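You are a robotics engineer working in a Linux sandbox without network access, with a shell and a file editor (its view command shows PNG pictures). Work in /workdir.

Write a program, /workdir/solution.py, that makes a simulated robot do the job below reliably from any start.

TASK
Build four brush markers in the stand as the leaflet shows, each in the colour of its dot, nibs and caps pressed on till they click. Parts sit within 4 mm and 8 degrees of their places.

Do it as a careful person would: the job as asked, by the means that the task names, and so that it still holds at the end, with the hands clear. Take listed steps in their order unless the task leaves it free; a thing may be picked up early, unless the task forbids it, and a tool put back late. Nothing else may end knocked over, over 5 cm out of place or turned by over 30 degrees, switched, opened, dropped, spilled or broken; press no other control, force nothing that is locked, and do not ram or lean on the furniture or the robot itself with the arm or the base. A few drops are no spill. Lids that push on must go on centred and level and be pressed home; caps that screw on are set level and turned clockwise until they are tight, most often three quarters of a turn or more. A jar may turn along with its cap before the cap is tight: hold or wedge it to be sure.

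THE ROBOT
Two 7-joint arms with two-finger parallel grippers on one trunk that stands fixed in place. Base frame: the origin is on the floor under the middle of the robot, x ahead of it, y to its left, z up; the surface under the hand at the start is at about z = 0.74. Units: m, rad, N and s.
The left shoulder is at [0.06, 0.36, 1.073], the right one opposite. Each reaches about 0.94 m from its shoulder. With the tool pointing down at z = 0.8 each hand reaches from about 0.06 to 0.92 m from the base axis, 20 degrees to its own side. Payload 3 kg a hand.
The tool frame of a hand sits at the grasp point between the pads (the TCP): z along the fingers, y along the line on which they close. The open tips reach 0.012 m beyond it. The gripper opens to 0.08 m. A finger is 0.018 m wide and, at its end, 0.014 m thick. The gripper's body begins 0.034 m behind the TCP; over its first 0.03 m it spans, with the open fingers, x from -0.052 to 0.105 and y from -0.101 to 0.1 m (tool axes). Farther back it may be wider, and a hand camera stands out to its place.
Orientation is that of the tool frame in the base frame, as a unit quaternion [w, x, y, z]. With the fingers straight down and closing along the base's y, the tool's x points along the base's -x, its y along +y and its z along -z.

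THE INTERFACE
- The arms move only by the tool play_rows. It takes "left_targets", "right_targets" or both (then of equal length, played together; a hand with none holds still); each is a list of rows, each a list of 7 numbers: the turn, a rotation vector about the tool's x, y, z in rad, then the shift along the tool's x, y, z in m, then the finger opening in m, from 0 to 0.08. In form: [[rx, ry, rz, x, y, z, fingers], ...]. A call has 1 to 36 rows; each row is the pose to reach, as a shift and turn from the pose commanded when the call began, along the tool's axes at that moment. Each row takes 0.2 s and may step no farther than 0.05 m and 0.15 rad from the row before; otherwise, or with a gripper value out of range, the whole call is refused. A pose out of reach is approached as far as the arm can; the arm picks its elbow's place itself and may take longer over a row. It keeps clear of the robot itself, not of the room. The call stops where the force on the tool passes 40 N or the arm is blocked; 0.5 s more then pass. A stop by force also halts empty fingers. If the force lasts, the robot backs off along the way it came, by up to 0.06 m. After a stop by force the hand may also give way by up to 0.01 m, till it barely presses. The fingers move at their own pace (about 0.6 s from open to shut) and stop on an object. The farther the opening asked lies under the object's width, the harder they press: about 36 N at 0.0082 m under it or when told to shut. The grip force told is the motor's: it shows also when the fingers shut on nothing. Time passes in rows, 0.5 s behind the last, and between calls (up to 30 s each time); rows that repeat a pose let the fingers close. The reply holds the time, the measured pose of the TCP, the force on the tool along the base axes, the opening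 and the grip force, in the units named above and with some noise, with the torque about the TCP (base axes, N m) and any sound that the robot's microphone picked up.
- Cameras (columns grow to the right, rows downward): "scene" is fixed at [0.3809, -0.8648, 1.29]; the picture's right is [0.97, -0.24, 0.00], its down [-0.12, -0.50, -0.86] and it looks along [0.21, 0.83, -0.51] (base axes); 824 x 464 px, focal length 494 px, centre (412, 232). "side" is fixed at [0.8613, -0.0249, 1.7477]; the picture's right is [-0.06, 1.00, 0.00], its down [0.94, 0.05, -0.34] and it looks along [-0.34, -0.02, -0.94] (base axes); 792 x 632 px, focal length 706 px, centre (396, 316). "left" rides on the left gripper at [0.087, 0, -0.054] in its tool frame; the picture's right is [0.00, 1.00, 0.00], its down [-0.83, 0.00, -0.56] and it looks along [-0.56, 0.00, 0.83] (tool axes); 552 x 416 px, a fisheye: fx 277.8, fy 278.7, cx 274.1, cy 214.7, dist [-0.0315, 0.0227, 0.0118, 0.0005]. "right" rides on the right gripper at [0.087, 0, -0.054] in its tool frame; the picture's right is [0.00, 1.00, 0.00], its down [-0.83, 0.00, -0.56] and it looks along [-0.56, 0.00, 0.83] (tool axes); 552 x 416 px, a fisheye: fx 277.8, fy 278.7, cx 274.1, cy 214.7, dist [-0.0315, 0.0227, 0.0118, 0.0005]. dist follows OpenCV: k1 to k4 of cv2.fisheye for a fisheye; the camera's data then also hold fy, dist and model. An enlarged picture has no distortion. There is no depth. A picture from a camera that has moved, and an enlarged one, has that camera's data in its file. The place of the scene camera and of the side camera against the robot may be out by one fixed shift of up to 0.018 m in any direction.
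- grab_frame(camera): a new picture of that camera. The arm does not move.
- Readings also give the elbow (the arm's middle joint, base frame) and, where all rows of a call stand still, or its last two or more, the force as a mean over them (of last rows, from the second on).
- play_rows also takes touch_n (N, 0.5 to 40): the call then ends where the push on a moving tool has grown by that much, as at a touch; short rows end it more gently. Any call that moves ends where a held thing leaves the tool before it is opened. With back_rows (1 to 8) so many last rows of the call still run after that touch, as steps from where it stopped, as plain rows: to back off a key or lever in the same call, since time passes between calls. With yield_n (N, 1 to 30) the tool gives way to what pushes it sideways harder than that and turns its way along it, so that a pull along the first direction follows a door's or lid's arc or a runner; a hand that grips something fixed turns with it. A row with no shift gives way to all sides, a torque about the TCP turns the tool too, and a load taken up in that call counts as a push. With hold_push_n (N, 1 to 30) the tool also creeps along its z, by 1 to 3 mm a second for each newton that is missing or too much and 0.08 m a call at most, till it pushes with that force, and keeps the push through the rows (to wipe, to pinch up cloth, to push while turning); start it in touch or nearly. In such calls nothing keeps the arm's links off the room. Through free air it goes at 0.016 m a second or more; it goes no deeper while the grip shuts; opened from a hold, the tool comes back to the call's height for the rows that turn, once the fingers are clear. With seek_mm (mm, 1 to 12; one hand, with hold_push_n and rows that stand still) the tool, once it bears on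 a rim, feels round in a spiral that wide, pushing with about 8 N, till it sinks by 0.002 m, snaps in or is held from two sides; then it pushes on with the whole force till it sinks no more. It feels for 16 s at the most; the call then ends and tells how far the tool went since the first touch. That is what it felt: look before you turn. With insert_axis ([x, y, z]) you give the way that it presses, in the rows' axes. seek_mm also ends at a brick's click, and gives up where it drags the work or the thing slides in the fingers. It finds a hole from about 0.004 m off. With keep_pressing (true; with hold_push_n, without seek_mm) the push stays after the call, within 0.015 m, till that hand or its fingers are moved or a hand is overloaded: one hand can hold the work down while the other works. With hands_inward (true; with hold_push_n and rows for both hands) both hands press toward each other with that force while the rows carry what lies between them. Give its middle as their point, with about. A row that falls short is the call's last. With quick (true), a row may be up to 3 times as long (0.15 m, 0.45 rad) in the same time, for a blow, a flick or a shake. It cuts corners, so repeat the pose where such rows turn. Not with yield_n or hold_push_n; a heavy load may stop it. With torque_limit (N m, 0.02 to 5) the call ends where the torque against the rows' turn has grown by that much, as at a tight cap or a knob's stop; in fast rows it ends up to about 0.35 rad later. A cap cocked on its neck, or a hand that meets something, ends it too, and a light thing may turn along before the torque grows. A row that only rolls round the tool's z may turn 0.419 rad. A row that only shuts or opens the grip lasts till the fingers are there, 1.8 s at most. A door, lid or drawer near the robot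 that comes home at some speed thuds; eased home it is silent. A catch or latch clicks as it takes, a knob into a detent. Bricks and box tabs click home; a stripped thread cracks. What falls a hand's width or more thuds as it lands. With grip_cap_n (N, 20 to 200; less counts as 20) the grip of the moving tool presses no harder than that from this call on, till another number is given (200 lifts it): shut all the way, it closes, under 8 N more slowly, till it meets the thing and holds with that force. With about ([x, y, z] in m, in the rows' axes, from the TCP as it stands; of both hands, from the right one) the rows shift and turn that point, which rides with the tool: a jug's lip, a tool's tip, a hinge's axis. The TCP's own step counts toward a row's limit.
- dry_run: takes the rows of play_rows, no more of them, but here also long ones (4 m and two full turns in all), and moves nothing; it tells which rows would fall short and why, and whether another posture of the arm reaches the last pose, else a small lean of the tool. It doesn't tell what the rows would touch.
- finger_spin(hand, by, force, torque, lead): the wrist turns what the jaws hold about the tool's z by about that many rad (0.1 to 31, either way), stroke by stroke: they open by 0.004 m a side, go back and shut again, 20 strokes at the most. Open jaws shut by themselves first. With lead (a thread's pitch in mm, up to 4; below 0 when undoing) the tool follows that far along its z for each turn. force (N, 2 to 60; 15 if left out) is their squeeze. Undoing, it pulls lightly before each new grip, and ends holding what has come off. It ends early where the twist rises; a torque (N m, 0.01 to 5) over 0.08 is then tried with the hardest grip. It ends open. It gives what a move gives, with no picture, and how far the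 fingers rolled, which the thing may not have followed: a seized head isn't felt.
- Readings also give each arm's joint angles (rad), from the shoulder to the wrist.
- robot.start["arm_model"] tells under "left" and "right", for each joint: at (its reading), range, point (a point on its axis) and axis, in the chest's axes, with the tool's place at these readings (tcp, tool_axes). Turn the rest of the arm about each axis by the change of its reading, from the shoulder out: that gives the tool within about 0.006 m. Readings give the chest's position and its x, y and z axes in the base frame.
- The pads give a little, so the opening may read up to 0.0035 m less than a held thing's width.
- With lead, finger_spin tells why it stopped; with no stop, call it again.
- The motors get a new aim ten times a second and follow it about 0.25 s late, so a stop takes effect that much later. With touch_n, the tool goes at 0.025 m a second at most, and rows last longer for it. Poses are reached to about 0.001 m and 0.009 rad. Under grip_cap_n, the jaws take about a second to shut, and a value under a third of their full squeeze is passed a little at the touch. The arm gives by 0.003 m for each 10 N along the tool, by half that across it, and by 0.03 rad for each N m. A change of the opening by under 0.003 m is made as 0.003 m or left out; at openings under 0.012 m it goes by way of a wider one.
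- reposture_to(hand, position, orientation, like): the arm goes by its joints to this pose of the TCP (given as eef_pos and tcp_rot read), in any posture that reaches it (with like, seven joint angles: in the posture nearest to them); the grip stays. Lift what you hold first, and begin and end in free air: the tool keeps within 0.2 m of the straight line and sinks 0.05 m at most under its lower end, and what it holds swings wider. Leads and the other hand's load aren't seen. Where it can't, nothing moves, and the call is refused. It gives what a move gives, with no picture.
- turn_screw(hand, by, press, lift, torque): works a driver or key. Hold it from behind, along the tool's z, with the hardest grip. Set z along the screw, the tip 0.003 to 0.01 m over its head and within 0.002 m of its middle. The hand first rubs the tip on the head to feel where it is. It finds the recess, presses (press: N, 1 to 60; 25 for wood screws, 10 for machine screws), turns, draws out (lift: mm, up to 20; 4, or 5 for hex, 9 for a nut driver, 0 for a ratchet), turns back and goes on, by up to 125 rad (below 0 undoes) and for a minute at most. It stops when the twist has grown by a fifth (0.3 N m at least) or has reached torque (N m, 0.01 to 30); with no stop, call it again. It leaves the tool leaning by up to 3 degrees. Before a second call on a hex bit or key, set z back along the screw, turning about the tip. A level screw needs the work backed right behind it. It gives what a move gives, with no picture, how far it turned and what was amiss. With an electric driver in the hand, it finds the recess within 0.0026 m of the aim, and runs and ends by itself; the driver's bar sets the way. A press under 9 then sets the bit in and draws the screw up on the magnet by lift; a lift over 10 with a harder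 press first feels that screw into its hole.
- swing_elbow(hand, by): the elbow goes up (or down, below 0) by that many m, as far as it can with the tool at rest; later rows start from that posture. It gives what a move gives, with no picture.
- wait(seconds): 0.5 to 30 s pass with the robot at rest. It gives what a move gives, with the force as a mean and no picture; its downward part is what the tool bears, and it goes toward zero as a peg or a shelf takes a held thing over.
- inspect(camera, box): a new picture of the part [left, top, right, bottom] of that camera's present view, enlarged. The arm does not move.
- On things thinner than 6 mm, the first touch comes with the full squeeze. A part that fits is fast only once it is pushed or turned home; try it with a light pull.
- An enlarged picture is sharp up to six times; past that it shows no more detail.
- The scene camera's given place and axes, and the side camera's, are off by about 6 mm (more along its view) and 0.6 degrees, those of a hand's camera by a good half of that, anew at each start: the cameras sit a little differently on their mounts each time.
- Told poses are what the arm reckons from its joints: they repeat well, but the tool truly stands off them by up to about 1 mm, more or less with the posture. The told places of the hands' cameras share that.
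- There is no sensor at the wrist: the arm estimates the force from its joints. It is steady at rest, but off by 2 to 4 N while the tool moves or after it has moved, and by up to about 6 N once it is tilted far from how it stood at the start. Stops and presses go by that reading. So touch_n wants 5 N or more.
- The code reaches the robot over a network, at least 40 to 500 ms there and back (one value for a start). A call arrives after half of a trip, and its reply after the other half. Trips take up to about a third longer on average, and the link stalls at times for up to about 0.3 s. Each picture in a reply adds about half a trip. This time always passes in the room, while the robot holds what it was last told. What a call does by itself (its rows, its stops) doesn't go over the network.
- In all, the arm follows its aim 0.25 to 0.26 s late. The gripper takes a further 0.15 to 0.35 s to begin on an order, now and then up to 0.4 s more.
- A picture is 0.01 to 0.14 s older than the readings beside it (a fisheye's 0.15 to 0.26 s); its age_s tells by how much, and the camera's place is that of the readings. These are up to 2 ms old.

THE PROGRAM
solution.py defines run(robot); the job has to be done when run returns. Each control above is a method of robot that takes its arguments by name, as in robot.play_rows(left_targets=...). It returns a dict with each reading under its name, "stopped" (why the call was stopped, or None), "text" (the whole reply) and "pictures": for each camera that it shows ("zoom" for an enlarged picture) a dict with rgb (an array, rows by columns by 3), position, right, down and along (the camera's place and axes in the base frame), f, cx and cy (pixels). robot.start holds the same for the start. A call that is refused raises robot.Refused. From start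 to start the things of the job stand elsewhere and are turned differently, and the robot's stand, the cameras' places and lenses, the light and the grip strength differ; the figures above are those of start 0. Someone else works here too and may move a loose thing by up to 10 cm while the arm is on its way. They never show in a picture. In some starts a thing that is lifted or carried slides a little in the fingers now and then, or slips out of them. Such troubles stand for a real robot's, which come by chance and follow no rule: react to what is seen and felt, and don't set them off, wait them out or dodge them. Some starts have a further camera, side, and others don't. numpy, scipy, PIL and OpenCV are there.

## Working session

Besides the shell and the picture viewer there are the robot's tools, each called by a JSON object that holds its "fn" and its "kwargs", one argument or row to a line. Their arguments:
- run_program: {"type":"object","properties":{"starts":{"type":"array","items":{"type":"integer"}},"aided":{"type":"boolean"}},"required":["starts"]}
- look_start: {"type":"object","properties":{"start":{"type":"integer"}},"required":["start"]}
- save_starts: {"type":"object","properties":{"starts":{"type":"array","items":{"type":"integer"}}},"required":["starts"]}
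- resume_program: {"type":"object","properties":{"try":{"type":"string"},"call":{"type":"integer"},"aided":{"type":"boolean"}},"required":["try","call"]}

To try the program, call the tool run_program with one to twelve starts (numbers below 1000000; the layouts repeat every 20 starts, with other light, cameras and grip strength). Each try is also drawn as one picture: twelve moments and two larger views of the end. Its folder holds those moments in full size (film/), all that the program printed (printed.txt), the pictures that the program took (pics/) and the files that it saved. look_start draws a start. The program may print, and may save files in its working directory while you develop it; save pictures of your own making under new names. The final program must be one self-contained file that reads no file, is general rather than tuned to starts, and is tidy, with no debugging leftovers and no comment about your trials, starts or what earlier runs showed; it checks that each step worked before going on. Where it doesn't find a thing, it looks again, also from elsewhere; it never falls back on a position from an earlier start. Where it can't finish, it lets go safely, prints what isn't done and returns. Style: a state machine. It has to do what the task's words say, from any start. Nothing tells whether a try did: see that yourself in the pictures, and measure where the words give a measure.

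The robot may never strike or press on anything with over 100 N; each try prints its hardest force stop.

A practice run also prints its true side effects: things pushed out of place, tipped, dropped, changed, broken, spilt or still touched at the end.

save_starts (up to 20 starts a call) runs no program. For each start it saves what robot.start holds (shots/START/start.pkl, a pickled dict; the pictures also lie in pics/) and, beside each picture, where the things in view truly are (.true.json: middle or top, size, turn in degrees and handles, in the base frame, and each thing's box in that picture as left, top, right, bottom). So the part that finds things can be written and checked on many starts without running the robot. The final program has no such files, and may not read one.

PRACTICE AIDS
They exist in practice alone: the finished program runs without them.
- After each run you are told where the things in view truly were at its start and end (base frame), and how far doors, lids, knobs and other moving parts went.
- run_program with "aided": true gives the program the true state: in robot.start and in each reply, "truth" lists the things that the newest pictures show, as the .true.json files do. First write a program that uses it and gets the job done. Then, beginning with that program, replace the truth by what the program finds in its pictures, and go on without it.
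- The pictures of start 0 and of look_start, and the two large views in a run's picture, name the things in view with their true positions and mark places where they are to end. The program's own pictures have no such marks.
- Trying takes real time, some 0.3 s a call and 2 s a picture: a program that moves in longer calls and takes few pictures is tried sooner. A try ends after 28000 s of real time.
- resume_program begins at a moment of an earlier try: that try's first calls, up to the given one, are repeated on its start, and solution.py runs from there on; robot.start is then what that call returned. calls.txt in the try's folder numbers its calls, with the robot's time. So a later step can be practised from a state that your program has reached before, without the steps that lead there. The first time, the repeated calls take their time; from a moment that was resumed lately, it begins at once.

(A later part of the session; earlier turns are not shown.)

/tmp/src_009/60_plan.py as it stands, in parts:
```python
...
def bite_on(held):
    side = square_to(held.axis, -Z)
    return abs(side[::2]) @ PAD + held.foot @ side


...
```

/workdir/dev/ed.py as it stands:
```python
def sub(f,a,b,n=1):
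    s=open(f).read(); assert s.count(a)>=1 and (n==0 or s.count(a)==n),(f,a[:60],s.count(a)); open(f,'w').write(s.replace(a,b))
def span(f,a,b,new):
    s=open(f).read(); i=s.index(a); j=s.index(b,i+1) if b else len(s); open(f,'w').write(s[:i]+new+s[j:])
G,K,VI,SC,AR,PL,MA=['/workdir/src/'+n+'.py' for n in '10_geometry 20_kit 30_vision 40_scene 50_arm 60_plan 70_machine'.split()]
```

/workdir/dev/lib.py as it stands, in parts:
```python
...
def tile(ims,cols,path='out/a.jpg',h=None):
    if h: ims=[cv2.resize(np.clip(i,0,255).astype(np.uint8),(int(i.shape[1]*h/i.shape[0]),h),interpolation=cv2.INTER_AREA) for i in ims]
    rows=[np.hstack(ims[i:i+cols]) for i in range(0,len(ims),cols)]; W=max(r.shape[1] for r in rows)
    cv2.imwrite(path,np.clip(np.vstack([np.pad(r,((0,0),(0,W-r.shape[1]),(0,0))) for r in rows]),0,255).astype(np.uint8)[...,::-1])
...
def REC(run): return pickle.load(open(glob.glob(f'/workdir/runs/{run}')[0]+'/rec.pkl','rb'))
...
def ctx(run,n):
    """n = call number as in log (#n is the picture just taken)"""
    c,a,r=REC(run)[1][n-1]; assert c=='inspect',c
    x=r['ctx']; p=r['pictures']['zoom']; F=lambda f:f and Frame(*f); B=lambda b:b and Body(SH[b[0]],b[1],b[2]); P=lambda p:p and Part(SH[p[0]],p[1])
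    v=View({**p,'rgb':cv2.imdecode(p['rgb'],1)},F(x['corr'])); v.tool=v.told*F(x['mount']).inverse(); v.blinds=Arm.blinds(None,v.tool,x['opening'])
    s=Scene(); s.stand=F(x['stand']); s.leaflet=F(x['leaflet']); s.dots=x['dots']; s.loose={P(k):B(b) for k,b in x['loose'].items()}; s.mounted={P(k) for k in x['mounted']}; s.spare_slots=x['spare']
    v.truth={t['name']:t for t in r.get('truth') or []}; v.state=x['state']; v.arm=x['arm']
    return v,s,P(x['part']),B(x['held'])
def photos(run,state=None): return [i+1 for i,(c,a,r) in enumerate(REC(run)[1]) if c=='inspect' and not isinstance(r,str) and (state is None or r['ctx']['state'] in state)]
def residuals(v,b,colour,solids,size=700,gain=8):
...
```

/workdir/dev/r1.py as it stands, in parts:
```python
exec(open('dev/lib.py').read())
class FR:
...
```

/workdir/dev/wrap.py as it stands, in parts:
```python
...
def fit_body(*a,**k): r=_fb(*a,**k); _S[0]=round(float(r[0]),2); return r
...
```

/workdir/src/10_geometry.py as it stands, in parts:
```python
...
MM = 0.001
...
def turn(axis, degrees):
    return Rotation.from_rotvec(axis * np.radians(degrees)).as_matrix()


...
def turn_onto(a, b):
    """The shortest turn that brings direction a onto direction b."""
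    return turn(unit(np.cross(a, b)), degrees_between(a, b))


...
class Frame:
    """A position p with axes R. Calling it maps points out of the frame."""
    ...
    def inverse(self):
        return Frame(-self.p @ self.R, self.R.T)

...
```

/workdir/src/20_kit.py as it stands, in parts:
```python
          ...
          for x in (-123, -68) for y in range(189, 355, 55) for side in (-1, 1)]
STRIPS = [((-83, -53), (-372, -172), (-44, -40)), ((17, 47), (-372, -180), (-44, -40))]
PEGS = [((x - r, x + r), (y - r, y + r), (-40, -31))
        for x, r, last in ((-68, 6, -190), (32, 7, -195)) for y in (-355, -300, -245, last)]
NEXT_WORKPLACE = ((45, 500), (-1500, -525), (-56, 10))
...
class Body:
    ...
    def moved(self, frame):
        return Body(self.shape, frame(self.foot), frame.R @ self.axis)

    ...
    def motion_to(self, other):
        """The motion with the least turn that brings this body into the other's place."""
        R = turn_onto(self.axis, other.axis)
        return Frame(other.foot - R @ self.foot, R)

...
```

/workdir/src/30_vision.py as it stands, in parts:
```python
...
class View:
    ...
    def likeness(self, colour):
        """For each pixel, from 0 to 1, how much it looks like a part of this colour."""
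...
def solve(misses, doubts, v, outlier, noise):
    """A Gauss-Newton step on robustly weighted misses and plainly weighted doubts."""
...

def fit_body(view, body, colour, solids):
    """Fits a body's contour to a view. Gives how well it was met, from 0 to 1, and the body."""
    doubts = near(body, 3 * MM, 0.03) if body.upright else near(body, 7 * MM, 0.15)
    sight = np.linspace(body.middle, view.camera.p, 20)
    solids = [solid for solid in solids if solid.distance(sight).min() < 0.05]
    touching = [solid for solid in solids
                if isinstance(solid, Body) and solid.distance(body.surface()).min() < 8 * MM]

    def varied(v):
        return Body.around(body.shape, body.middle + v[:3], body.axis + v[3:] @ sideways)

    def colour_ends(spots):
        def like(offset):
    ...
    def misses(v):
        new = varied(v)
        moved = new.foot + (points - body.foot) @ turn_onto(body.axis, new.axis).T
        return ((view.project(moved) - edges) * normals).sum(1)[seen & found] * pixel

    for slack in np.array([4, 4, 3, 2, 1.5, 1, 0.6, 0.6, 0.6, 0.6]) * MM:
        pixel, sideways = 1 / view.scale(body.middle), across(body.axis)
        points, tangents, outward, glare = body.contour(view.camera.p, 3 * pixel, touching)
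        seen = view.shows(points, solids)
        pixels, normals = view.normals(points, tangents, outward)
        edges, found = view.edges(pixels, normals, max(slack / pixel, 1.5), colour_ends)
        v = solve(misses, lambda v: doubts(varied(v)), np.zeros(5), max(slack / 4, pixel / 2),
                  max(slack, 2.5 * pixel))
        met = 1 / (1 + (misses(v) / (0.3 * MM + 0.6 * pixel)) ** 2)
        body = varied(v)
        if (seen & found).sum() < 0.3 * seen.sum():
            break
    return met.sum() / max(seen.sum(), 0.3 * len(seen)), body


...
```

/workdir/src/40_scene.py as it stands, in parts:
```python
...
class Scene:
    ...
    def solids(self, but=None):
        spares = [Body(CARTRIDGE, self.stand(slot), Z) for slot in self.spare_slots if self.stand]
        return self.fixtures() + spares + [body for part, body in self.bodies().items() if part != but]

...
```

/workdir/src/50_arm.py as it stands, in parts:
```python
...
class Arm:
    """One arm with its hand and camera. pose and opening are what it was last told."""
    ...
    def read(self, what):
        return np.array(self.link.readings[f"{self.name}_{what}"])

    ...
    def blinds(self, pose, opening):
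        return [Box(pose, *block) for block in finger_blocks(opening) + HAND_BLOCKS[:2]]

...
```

View /workdir/out/a.jpg

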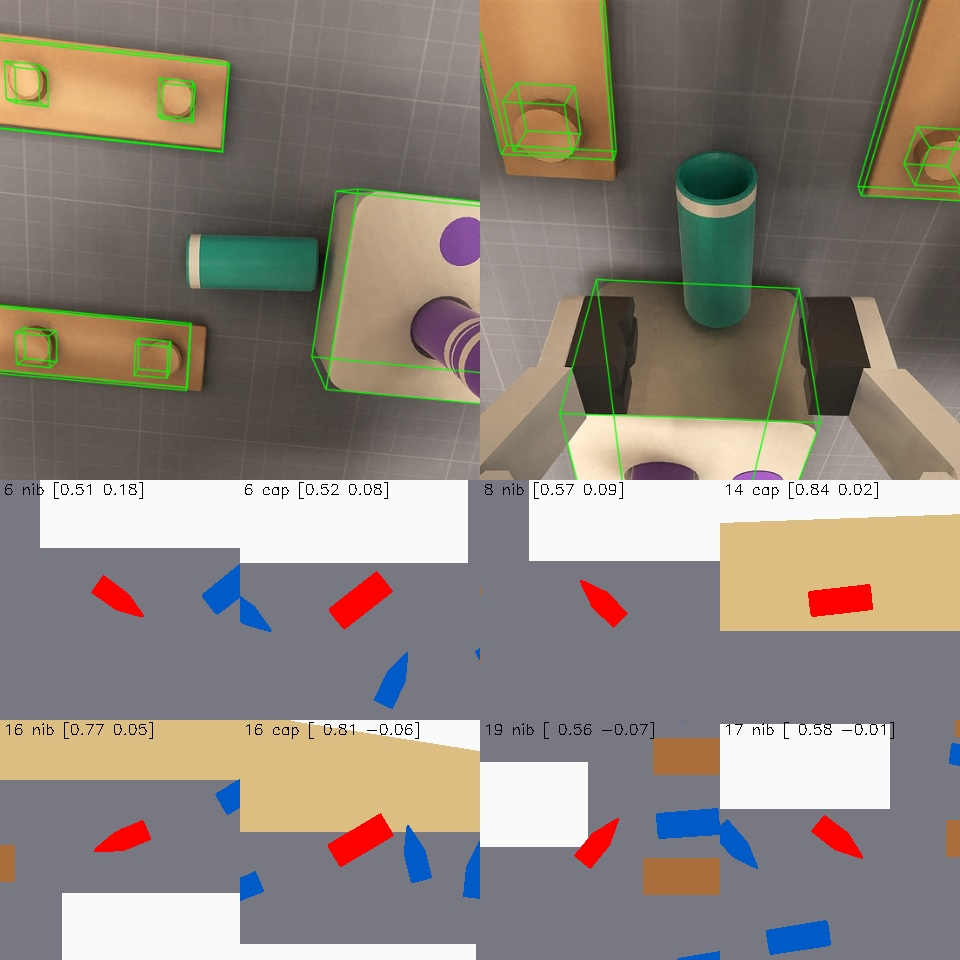

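```bash
cd /workdir
cat > /tmp/t.py <<'E'
exec(open('dev/lib.py').read())
ims=[]
for R,n in (('014_start9',56),):
    v,s,p,h=ctx(R,n); e=h.moved(v.tool); q,b=fit_body(v,e,p.colour,s.solids()); print(q)
    ims+=[residuals(v,x,p.colour,s.solids(),560,3)[:,160:400] for x in (e,b)]
    v.rgb=np.repeat(v.likeness(p.colour)[...,None]*255,3,2); ims.append(residuals(v,e,p.colour,s.solids(),560,3)[:,160:400])
tile(ims,3)
E
python3 /tmp/t.py; grep -h "held 0" runs/014_*/log.txt | awk '{gsub("deg","",$NF); if($NF>2||$NF<-2||$4<.7) print $2,$4,$6,$NF}' | tr '\n' ';'
```

```text
0.7645080592415042
#195 0.89 50.3 -1;#454 0.98 50.0 -1;#456 0.98 50.4 -0;#56 0.72 49.5 -0;#223 0.9 49.9 -1;#484 0.91 49.5 -0;#530 0.93 57.2 -0;#532 0.95 57.3 -1;#60 0.74 42.6 7;#66 0.72 42.9 7;#72 0.73 50.3 -1;#243 0.92 49.6 -0;#245 0.93 49.4 -1;#424 0.93 56.6 -1;#297 0.89 56.9 -0;#385 0.89 63.9 -1;#144 0.81 50.0 -1;#302 0.93 50.1 -1;#332 0.91 50.0 -1;#437 0.82 50.1 -1;#463 0.97 50.2 -1;#56 0.78 42.7 7;#251 0.95 49.9 -1;
```

View /workdir/out/a.jpg

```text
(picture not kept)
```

```bash
cd /workdir; cat > /tmp/e.py <<'E'
exec(open('dev/ed.py').read())
sub(K,"STRIPS = [((-83, -53), (-372, -172), (-44, -40)), ((17, 47), (-372, -180), (-44, -40))]","STRIPS = [((x - 15, x + 15), (-372, -172), (-44, -40)) for x in (-68, 32)]")
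sub(K,"for x, r, last in ((-68, 6, -190), (32, 7, -195)) for y in (-355, -300, -245, last)]","for x, r in ((-68, 6), (32, 7)) for y in range(-355, -189, 55)]")
sub(VI,"def fit_body(view, body, colour, solids):","def fit_body(view, body, colour, solids, pallor=0.0):")
sub(VI,'''    """Fits a body's contour to a view. Gives how well it was met, from 0 to 1, and the body."""''','''    """Fits a body's contour to a view. Gives how well it was met, from 0 to 1, and the body.

    Its flanks may mirror something white, and so seem to lie farther in by about the pallor.
    """''')
sub(VI,"body.axis + v[3:] @ sideways)","body.axis + v[3:5] @ sideways)")
sub(VI,"""        moved = new.foot + (points - body.foot) @ turn_onto(body.axis, new.axis).T
""","""        inset = v[5] * pallor * outward * (abs(outward @ body.axis) < 0.5)[:, None]
        moved = body.motion_to(new)(points - inset)
""")
sub(VI,"""        v = solve(misses, lambda v: doubts(varied(v)), np.zeros(5), max(slack / 4, pixel / 2),
                  max(slack, 2.5 * pixel))""","""        v = solve(misses, lambda v: np.r_[doubts(varied(v)), v[5]], np.zeros(6),
                  max(slack / 4, pixel / 2), max(slack, 2.5 * pixel))""")
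E
python3 /tmp/e.py; cat > dev/h1.py <<'E'
exec(open('dev/lib.py').read())
from collections import defaultdict
D=[]
for R in sorted(glob.glob(f'runs/{sys.argv[1]}_*')):
    R=R[5:]; seen=set()
    for n in photos(R,['align']):
        v,s,p,h=ctx(R,n)
        if p not in seen: seen.add(p); D.append((v,s,p,h,REC(R)[1][n-1][2]['ctx']['opening']))
T=lambda g:np.degrees(np.arctan2(-g.axis[0],-g.axis[2]))
for wide,pal in ((0,0),(3,0),(0,.4),(3,.4)):
    E=defaultdict(list)
    for v,s,p,h,op in D:
        v.blinds=Arm.blinds(None,v.tool,op+wide*MM); e=[]
        for tip in (0,8,-8):
            b=h.moved(v.tool*Frame(R=turn(Y,tip)))
            for _ in range(1 if tip==0 else 3): q,b=fit_body(v,b,p.colour,[],pal*MM)
            g=b.moved(v.tool.inverse()); e+=[q,T(g)-T(h)]+[(bite_on(g)-bite_on(h))*1e3]*(tip==0)
        E[p.shape.name].append(e)
    print(wide,pal)
    for k,e in E.items(): print('  ',k[:3],' '.join(f'{m:.2f}±{s:.2f}' for m,s in zip(np.mean(e,0),np.std(e,0))))
E
time python3 dev/h1.py 014
```

```text
0 0
   bar 0.79±0.05 -0.15±0.14 -0.60±0.38 0.59±0.06 7.09±0.30 0.72±0.07 -6.58±0.26
   car 0.85±0.03 0.16±0.12 1.04±0.44 0.76±0.03 6.75±0.25 0.68±0.06 -7.35±0.35
   nib 0.91±0.03 -0.10±0.09 -0.26±0.62 0.74±0.06 7.08±0.14 0.81±0.05 -7.40±0.50
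   cap 0.89±0.06 -0.11±0.17 -0.31±0.61 0.66±0.09 6.82±0.54 0.74±0.10 -6.93±0.43
3 0
   bar 0.78±0.06 -0.15±0.13 -0.61±0.39 0.59±0.06 7.02±0.37 0.71±0.06 -6.53±0.25
   car 0.82±0.04 0.20±0.11 1.01±0.44 0.73±0.03 6.72±0.29 0.66±0.06 -7.29±0.34
   nib 0.88±0.03 -0.13±0.08 -0.29±0.64 0.73±0.05 7.02±0.19 0.79±0.04 -7.37±0.48
   cap 0.85±0.06 -0.13±0.18 -0.33±0.61 0.64±0.08 6.93±0.64 0.70±0.09 -6.84±0.46
0 0.4
   bar 0.83±0.05 -0.02±0.12 -0.50±0.39 0.59±0.05 7.05±0.24 0.72±0.06 -6.73±0.20
   car 0.87±0.03 0.14±0.08 1.18±0.46 0.78±0.04 6.91±0.27 0.67±0.06 -7.43±0.36
   nib 0.91±0.03 -0.09±0.10 -0.09±0.52 0.75±0.06 7.06±0.15 0.81±0.05 -7.40±0.49
   cap 0.89±0.06 -0.04±0.17 -0.22±0.62 0.67±0.10 6.75±0.55 0.75±0.10 -6.92±0.43
3 0.4
   bar 0.81±0.05 -0.01±0.12 -0.50±0.39 0.60±0.05 6.98±0.29 0.71±0.06 -6.62±0.23
   car 0.84±0.03 0.16±0.08 1.17±0.46 0.75±0.04 6.83±0.26 0.66±0.07 -7.31±0.35
   nib 0.88±0.03 -0.11±0.09 -0.11±0.52 0.74±0.06 6.98±0.21 0.79±0.04 -7.38±0.48
   cap 0.86±0.05 -0.04±0.16 -0.22±0.62 0.66±0.09 6.80±0.59 0.70±0.09 -6.88±0.44
real	1m30.167s
user	1m28.498s
sys	0m1.557s
```

```bash
cd /workdir; wc -l src/*.py; cat dev/build.sh; cat dev/wrap.py
```

```text
  135 src/10_geometry.py
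  198 src/20_kit.py
  335 src/30_vision.py
  125 src/40_scene.py
  273 src/50_arm.py
  184 src/60_plan.py
  421 src/70_machine.py
 1671 total
#!/bin/sh
# build.sh [dev]: concatenates src into solution.py
cd /workdir; cat src/*.py > solution.py; [ "$1" = dev ] && cat dev/wrap.py $2 >> solution.py; python3 -c "import ast;ast.parse(open('solution.py').read())"; wc -l solution.py


# ---- dev wrapper
import pickle as _pk, time as _tm, traceback as _tb
_LOG=[]; _REC=[]; _B=[None]; _ST=['']
def _log(*a):
    b=_B[0]; _LOG.append(f"{b.link.readings['clock']:6.1f} #{len(_REC):<3} "+' '.join(map(str,a)))
def _mm(v): return np.round(np.asarray(v)*1e3,1).tolist()
def _true(part):
    for c,a,r in _REC[::-1][:3]:
        for t in (r.get('truth') or []) if isinstance(r,dict) else []:
            if part.colour in t['name'] and part.shape.name in t['name']: return t
class _Rec:
    def __init__(s,robot): s.r=robot; s.start=robot.start; s.Refused=robot.Refused
    def __getattr__(s,n):
        def f(**k):
            try: r=getattr(s.r,n)(**k)
            except s.Refused as e: _REC.append((n,k,str(e))); _log('    refused',n); raise
            d={x:v for x,v in r.items() if x!='pictures'}
            if n=='inspect': d['pictures']={c:{**p,'rgb':cv2.imencode('.png',p['rgb'])[1]} for c,p in r['pictures'].items()}
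            _REC.append((n,k,d))
            if r.get('stopped') or r.get('heard'):
                b=_B[0]; _log('   ',n,'stopped:',str(r.get('stopped'))[:90],'heard:',r.get('heard'),'F',r.get(b.arm.name+'_contact_force') if b.arm else '')
            return r
        return f
def _trace(cls,name,fmt):
    f=getattr(cls,name)
    def g(self,*a,**k):
        r=f(self,*a,**k); _log('   ',fmt(self,a,r)); return r
    setattr(cls,name,g)
def _state(name):
    f=getattr(Builder,name)
    def g(self,*a):
        _log(name.upper(),(f'{self.part.colour} {self.part.shape.name}' if self.jobs and name in('next_part','recover') else ''),a[0] if name in('recover','give_up') else '')
        _ST[0]=name
        return f(self,*a)
    setattr(Builder,name,g)
for _n in 'find_stand calibrate survey next_part locate search approach shove grasp lay_down carry align refind_stand insert press release check recover give_up set_down finish review'.split():
    if hasattr(Builder,_n): _state(_n)
_S=[0]; _fb=fit_body; _fs=fit_stand; _bf=best_fit; _BF=[]
def fit_body(*a,**k): r=_fb(*a,**k); _S[0]=round(float(r[0]),2); return r
def fit_stand(*a): r=_fs(*a); _S[0]=round(float(r[1]),2); return r
def best_fit(*a):
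    r=_bf(*a)
    if r[1] is not None and r[0]>.4: _BF.append(f'{a[2][:2]}.{r[1].shape.name[:3]}{r[0]*100:.0f}')
    return r
def _vs(part,b):
    t=_true(part); return '' if not t or b is None else f"vs truth {_mm(b.middle-t['centre'])} {degrees_between(b.axis,Z)-t['tilt']:.0f}deg"
def _upd(s,a,r):
    b=_B[0]; o=' '.join(_BF); _BF.clear(); return f"{b.arm.name[0]} saw {o} "+(_vs(b.part,r.get(b.part)) if b.jobs else '')
def _tilt(h): return f'tilt {np.degrees(np.arctan2(-h.axis[0],-h.axis[2])):.1f} st {-h.foot@h.axis*1e3:.1f} bite {bite_on(h)*1e3:.1f} y {h.middle[1]*1e3:.1f}'
_trace(Scene,'update',_upd)
_trace(Builder,'view_stand',lambda s,a,r:f"stand {_S[0]} {r and _mm(r[1].p)}")
_trace(Builder,'measure_held',lambda s,a,r:f"held {_S[0]} {_tilt(s.held)} {_vs(s.part,r)}")
_trace(Builder,'measure_seat',lambda s,a,r:f"seat {_S[0]} {r and _mm(r.foot-s.scene.seat(s.part).foot)} held-seat {r and _mm(a[1][0].foot-r.foot-s.part.shape.stroke*Z)}")
_trace(Builder,'grasp',lambda s,a,r:f"{s.arm.name} got {_tilt(s.held)} open {s.arm.read('opening')} q {s.arm.read('joint angles').round(1).tolist()}")
_trace(Builder,'sink',lambda s,a,r:f"sink short {r*1e3:.1f} F {s.arm.read('contact_force').tolist()}")
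_trace(Scene,'on_seat',lambda s,a,r:f"on_seat {r} {_S[0]} {_mm(s.loose[a[0]].middle-s.seat(a[0]).middle)}")
_trace(Arm,'route',lambda s,a,r:f"route {s.name[0]} up {r[0]:.2f} down {r[2]:.2f} dq {abs(r[1][-1]-r[1][0]).max():.1f}")
_ph=Arm.photograph
def _photo(self,*a):
    v=_ph(self,*a); b=_B[0]; s=b.scene; F=lambda f:f and (f.p,f.R); B=lambda x:x and (x.shape.name,x.foot,x.axis); P=lambda p:(p.shape.name,p.colour)
    _REC[-1][2]['ctx']=dict(arm=self.name,corr=F(self.correction),mount=F(self.mount),opening=float(self.read('opening')),stand=F(s.stand),leaflet=F(s.leaflet),dots=s.dots,
        loose={P(p):B(x) for p,x in s.loose.items()},mounted=[P(p) for p in s.mounted],spare=list(s.spare_slots),held=B(b.held),part=P(b.part) if b.jobs else None,state=_ST[0])
    return v
Arm.photograph=_photo
def run(robot):
    b=_B[0]=Builder(_Rec(robot)); t=_tm.time()
    try: b.run()
    except BaseException: _log(_tb.format_exc())
    _log(f'END real {_tm.time()-t:.0f} cpu {_tm.process_time():.0f}')
    open('log.txt','w').write('\n'.join(_LOG)+'\n'); _pk.dump((robot.start,_REC),open('rec.pkl','wb'))
```

```bash
cd /workdir; cat src/10_geometry.py src/20_kit.py
```

```text
"""Builds four brush markers in their stand: barrels, cartridges, nibs, caps.

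The hand cameras are calibrated on the stand. Parts are found by colour and
measured by their outlines. A lying part is taken with the hand leaning toward
its lower end, so that a quarter turn of the hand stands it upright and leaves
the camera looking at the joint from the side. A part that can't be taken that
way is first laid down on a free patch of the board.
"""
from collections import namedtuple
from contextlib import suppress
from functools import cached_property, lru_cache
from itertools import accumulate, permutations, product

import cv2
import numpy as np
from scipy.spatial.transform import Rotation

# ---------------------------------------------------------------- geometry

X, Y, Z = np.eye(3)
MM = 0.001


def norm(v):
    return np.linalg.norm(v, axis=-1)


def unit(v):
    return v / np.maximum(norm(v), 1e-12)[..., None]


def ramp(value, zero, one):
    return np.clip((value - zero) / (one - zero), 0, 1)


def turn(axis, degrees):
    return Rotation.from_rotvec(axis * np.radians(degrees)).as_matrix()


def degrees_between(a, b):
    return np.degrees(np.arctan2(norm(np.cross(a, b)), a @ b))


def turn_onto(a, b):
    """The shortest turn that brings direction a onto direction b."""
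    return turn(unit(np.cross(a, b)), degrees_between(a, b))


def across(axis):
    """Two directions at right angles to the axis and to each other."""
    first = unit(np.cross(axis, Z if abs(axis[2]) < 0.9 else X))
    return first, np.cross(axis, first)


def spokes(axis, count):
    angles = np.linspace(0, 2 * np.pi, count, endpoint=False)
    return np.stack([np.cos(angles), np.sin(angles)], 1) @ across(axis)


def square_to(axis, v):
    """The direction nearest to v that is at right angles to the axis."""
    return unit(v - axis * (v @ axis))


def direction(azimuth, rise=0.0):
    return turn(Z, azimuth) @ turn(Y, -rise) @ X


def steps(low, high, pitch):
    return np.linspace(low, high, int(np.ceil(abs(high - low) / pitch - 1e-9)) + 1)


def grid(xs, ys, zs=(0,)):
    return np.stack(np.meshgrid(xs, ys, zs, indexing="ij"), -1)


def either_way(*sizes):
    return [0] + [sign * size for size in sizes for sign in (1, -1)]


class Frame:
    """A position p with axes R. Calling it maps points out of the frame."""

    def __init__(self, p=(0, 0, 0), R=None):
        self.p = np.array(p, float)
        self.R = np.eye(3) if R is None else R

    @classmethod
    def from_vector(cls, v):
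        return cls(v[:3], Rotation.from_rotvec(v[3:6]).as_matrix())

    def __call__(self, points):
        return np.asarray(points) @ self.R.T + self.p

    def __mul__(self, other):
        return Frame(self(other.p), self.R @ other.R)

    def local(self, points):
        return (np.asarray(points) - self.p) @ self.R

    def inverse(self):
        return Frame(-self.p @ self.R, self.R.T)

    def shifted(self, by):
        return Frame(self.p + by, self.R)

    def rotvec(self):
        return Rotation.from_matrix(self.R).as_rotvec()


class Box:
    """A block given by its x, y and z ranges in a frame, in mm."""

    def __init__(self, frame, *ranges):
        low, high = np.sort(np.array(ranges, float) * MM).T
        self.frame = frame * Frame((low + high) / 2)
        self.half = (high - low) / 2

    def distance(self, points):
        excess = abs(self.frame.local(points)) - self.half
        return norm(np.maximum(excess, 0)) + np.minimum(excess.max(-1), 0)

    def surface(self, pitch):
        points = grid(*(steps(-half, half, pitch) for half in self.half))
        return self.frame(points[(abs(points) >= self.half).any(-1)])

    def hides(self, eye, points):
        """Whether the block lies between the eye and each of the points."""
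        start = self.frame.local(eye)
        way = self.frame.local(points) - start + 1e-12
        a, b = (-self.half - start) / way, (self.half - start) / way
        enter, leave = np.minimum(a, b).max(-1), np.maximum(a, b).min(-1)
        return (enter < leave) & (enter < 1) & (leave > 0)


# ----------------------------------------------------------------- the kit

class Shape:
    """A turned part, given in mm. Stations run along its axis, from the end that goes down.

    outline: (station, radius) pairs     bands: the stations of its white rings
    seat: its lower end over the stand   stroke: how far it slides in or on
    grips: the stations to hold it by    drop: how far it may sink home by itself
    """

    def __init__(self, name, outline, bands, seat, stroke, grips, drop):
        self.name = name
        self.stations, self.radii = np.array(outline, float).T * MM
        self.bands = np.array(bands, float).reshape(-1, 2) * MM
        self.grips = np.array(grips) * MM
        self.seat, self.stroke, self.drop = seat * MM, stroke * MM, drop * MM
        self.clicks = not drop
        self.length = self.stations[-1]
        self.radius = self.radii.max()
        self.reversible = np.allclose(self.radii, self.radii[::-1])

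    def radius_at(self, station):
        return np.interp(station, self.stations, self.radii)


BARREL = Shape("barrel", [(0, 8.2), (1.6, 9.8), (78, 9.8), (78.01, 6.87), (85, 6.87), (86, 6.2)],
               bands=[(66, 70), (72, 73)], seat=-36, stroke=36, grips=(50, 47, 60, 70), drop=26)
CARTRIDGE = Shape("cartridge", [(0, 3.9), (1, 4.9), (87, 4.9), (88, 3.9)],
                  bands=[(4, 8), (80, 84)], seat=-24, stroke=74, grips=(78, 68, 58), drop=40)
NIB = Shape("nib", [(0, 8.6), (24, 8.6), (27.1, 7.7), (36, 3.55), (36.01, 3.05), (40, 2.8),
                    (44, 1.7), (47, 0.3)], bands=[], seat=42, stroke=22, grips=(20, 23), drop=0)
CAP = Shape("cap", [(0, 10.5), (50, 10.5), (51, 9.5)],
            bands=[(1, 5)], seat=42, stroke=47, grips=(29, 36, 22), drop=0)
SHAPES = (BARREL, CARTRIDGE, NIB, CAP)

Part = namedtuple("Part", "shape colour")

# Hue, how far it may stray (degrees), the saturation that a part shows at least, and by how
# much that falls for each degree of hue: this tells yellow from wood under any colour cast.
COLOURS = {"pink": (340, 24, 0.3, 0), "yellow": (53, 16, 0.48, 0.01),
           "teal": (168, 32, 0.33, 0), "purple": (279, 33, 0.33, 0)}

# The stand's frame: origin on its top amid the holes, y along them, dots on the -x side.
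HOLES = np.outer([-1.5, -0.5, 0.5, 1.5], Y) * 58 * MM
HOLE_RADIUS = 11.4 * MM
DOT_RADIUS = 8 * MM
TOP_DOTS = HOLES - 30 * MM * X
FRONT_DOTS = HOLES - 43 * MM * X - 22.4 * MM * Z
SLOTS = np.array([(52, 185 + 44 * i, -40) for i in range(5)]) * MM
BOARD_TOP = -44 * MM
TABLE_TOP = -56 * MM

# The board and what is built onto it, as blocks in the stand's frame (mm).
STAND = ((-43, 27), (-125, 125), (-44, 0))
TABLE = ((-2000, 2000), (-2000, 2000), (-300, -56))
BOARD = ((-248, 121), (-400, 400), (-100, -44))
HOLDER = ((37, 67), (165, 381), (-44, -18))
RAILS = [((x - 4, x + 4), (166, 384), (-44, -36)) for x in (-123, -68)]
CHOCKS = [((x - 4, x + 4), (y + side * 10.5, y + side * 14), (-36, -28))
          for x in (-123, -68) for y in range(189, 355, 55) for side in (-1, 1)]
STRIPS = [((x - 15, x + 15), (-372, -172), (-44, -40)) for x in (-68, 32)]
PEGS = [((x - r, x + r), (y - r, y + r), (-40, -31))
        for x, r in ((-68, 6), (32, 7)) for y in range(-355, -189, 55)]
NEXT_WORKPLACE = ((45, 500), (-1500, -525), (-56, 10))
FIXTURES = [TABLE, BOARD, STAND, HOLDER, *RAILS, *CHOCKS, *STRIPS, *PEGS, NEXT_WORKPLACE]
LEAFLET_WIDTH, LEAFLET_HEIGHT, LEAFLET_LEAN = 415, 305, 30


class Body:
    """A shape somewhere in space: its lower end and the direction to its top."""

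    def __init__(self, shape, foot, axis):
        self.shape = shape
        self.foot = np.array(foot, float)
        self.axis = unit(np.array(axis, float))

    @classmethod
    def around(cls, shape, middle, axis):
        return cls(shape, middle - unit(axis) * shape.length / 2, axis)

    @property
    def middle(self):
        return self.at(self.shape.length / 2)

    @property
    def upright(self):
        return abs(self.axis[2]) > 0.9

    def at(self, station):
        return self.foot + np.multiply.outer(station, self.axis)

    def moved(self, frame):
        return Body(self.shape, frame(self.foot), frame.R @ self.axis)

    def shifted(self, by):
        return Body(self.shape, self.foot + by, self.axis)

    def turned(self, hinge, degrees):
        return Body.around(self.shape, self.middle, turn(hinge, degrees) @ self.axis)

    def motion_to(self, other):
        """The motion with the least turn that brings this body into the other's place."""
        R = turn_onto(self.axis, other.axis)
        return Frame(other.foot - R @ self.foot, R)

    def apart(self, other):
        """How far the ends of the two bodies are from each other at most."""
        ends = np.array([0, self.shape.length])
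        return norm(self.at(ends) - other.at(ends)).max()

    def rings(self, stations, count=16):
        radii = self.shape.radius_at(stations)
        return self.at(stations)[:, None] + np.multiply.outer(radii, spokes(self.axis, count))

    def surface(self):
        return self.rings(steps(0, self.shape.length, 6 * MM), 12).reshape(-1, 3)

    def distance(self, points):
        offset = points - self.foot
        station = offset @ self.axis
        side = np.sqrt(abs((offset ** 2).sum(-1) - station ** 2)) - self.shape.radius_at(station)
        end = np.maximum(-station, station - self.shape.length)
        return (np.hypot(np.maximum(side, 0), np.maximum(end, 0))
                + np.minimum(np.maximum(side, end), 0))

    def hides(self, eye, points):
        """Whether the body lies between the eye and each of the points."""
        back = unit(eye - points)
        nearest = ((self.middle - points) * back).sum(-1)
        reach = np.maximum(nearest[:, None] + steps(-0.04, 0.04, 2 * MM), 0)
        return self.distance(points[:, None] + back[:, None] * reach[..., None]).min(1) < -0.2 * MM

    def contour(self, eye, finest=0, others=()):
        """Where its colour is seen to end: points, tangents, outward directions, glare.

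        Glare is where a face is seen so flat that it may look white. Left out are the borders
        of stripes narrower than finest, and outlines that overlap this or the other bodies.
        """
        shape, axis, pitch = self.shape, self.axis, 2 * MM
        height = (eye - self.foot) @ axis
        toward = eye - self.at(height)
        span = max(norm(toward), 1e-6)
        toward = toward / span
        side = np.cross(axis, toward)
        stations = np.r_[0, shape.stations, shape.length]
        radii = np.r_[0, shape.radii, 0]
        faces = unit(np.stack([np.diff(stations), -np.diff(radii)], 1))

        def circle(radius):
            angles = steps(-np.pi, np.pi, 0.75 * pitch / radius)[:-1]
            return np.outer(np.cos(angles), toward) + np.outer(np.sin(angles), side)

        def facing(points, normals):
            return (unit(eye - points) * normals).sum(1, keepdims=True)

        def distinct(station):
            widths = abs(np.r_[0, shape.bands.ravel()] - station) * span / norm(eye - self.at(station))
            return (widths < finest).sum() < 2

        def piece(points, tangents, outward, glare=0.0):
            return np.stack(np.broadcast_arrays(points, tangents, outward, glare), 1)

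        def flanks(i, outward, upward):
            cosine = (radii[i] - (height - stations[i]) * upward / max(outward, 1e-6)) / span
            if stations[i + 1] - stations[i] > 2.5 * MM and abs(cosine) < 1:
                along = steps(stations[i] + MM, stations[i + 1] - MM, pitch)
                for low, high in shape.bands:
                    along = along[(along < low - MM) | (along > high + MM)]
                for sign in (-1, 1):
                    radial = cosine * toward + sign * np.sqrt(1 - cosine ** 2) * side
                    yield piece(self.at(along) + np.outer(shape.radius_at(along), radial),
                                outward * axis - upward * radial, outward * radial + upward * axis)

        def rims(i, outward, upward):
            convex = i and faces[i - 1, 0] * upward > faces[i - 1, 1] * outward
            if convex and radii[i] > MM and distinct(stations[i]):
                radials = circle(radii[i])
                points = self.at(stations[i]) + radii[i] * radials
                below, above = (face[0] * radials + face[1] * axis for face in faces[i - 1:i + 1])
                low, high = facing(points, below), facing(points, above)
                yield piece(points, np.cross(axis, radials), unit(below * abs(high) + above * abs(low)),
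                            (i == 1) & (0 < low) & (low < 0.25))[(low * high < 0)[:, 0]]

        def border(station, sign):
            radials = circle(shape.radius)
            points = self.at(station) + shape.radius * radials
            front = (facing(points, radials)[:, 0] > 0.35) & distinct(station)
            return piece(points, np.cross(axis, radials), sign * axis)[front]

        outline = np.vstack([line for i, face in enumerate(faces)
                             for lines in (flanks, rims) for line in lines(i, *face)])
        beyond = eye + 3 * (outline[:, 0] + 0.5 * MM * outline[:, 2] - eye)
        free = ~np.any([body.hides(eye, beyond) for body in (self, *others)], 0)
        borders = [border(*edge) for band in shape.bands for edge in zip(band, (1, -1))]
        points, tangents, outward, glare = np.vstack([outline[free], *borders]).swapaxes(0, 1)
        return points, tangents, outward, glare[:, :1]
```

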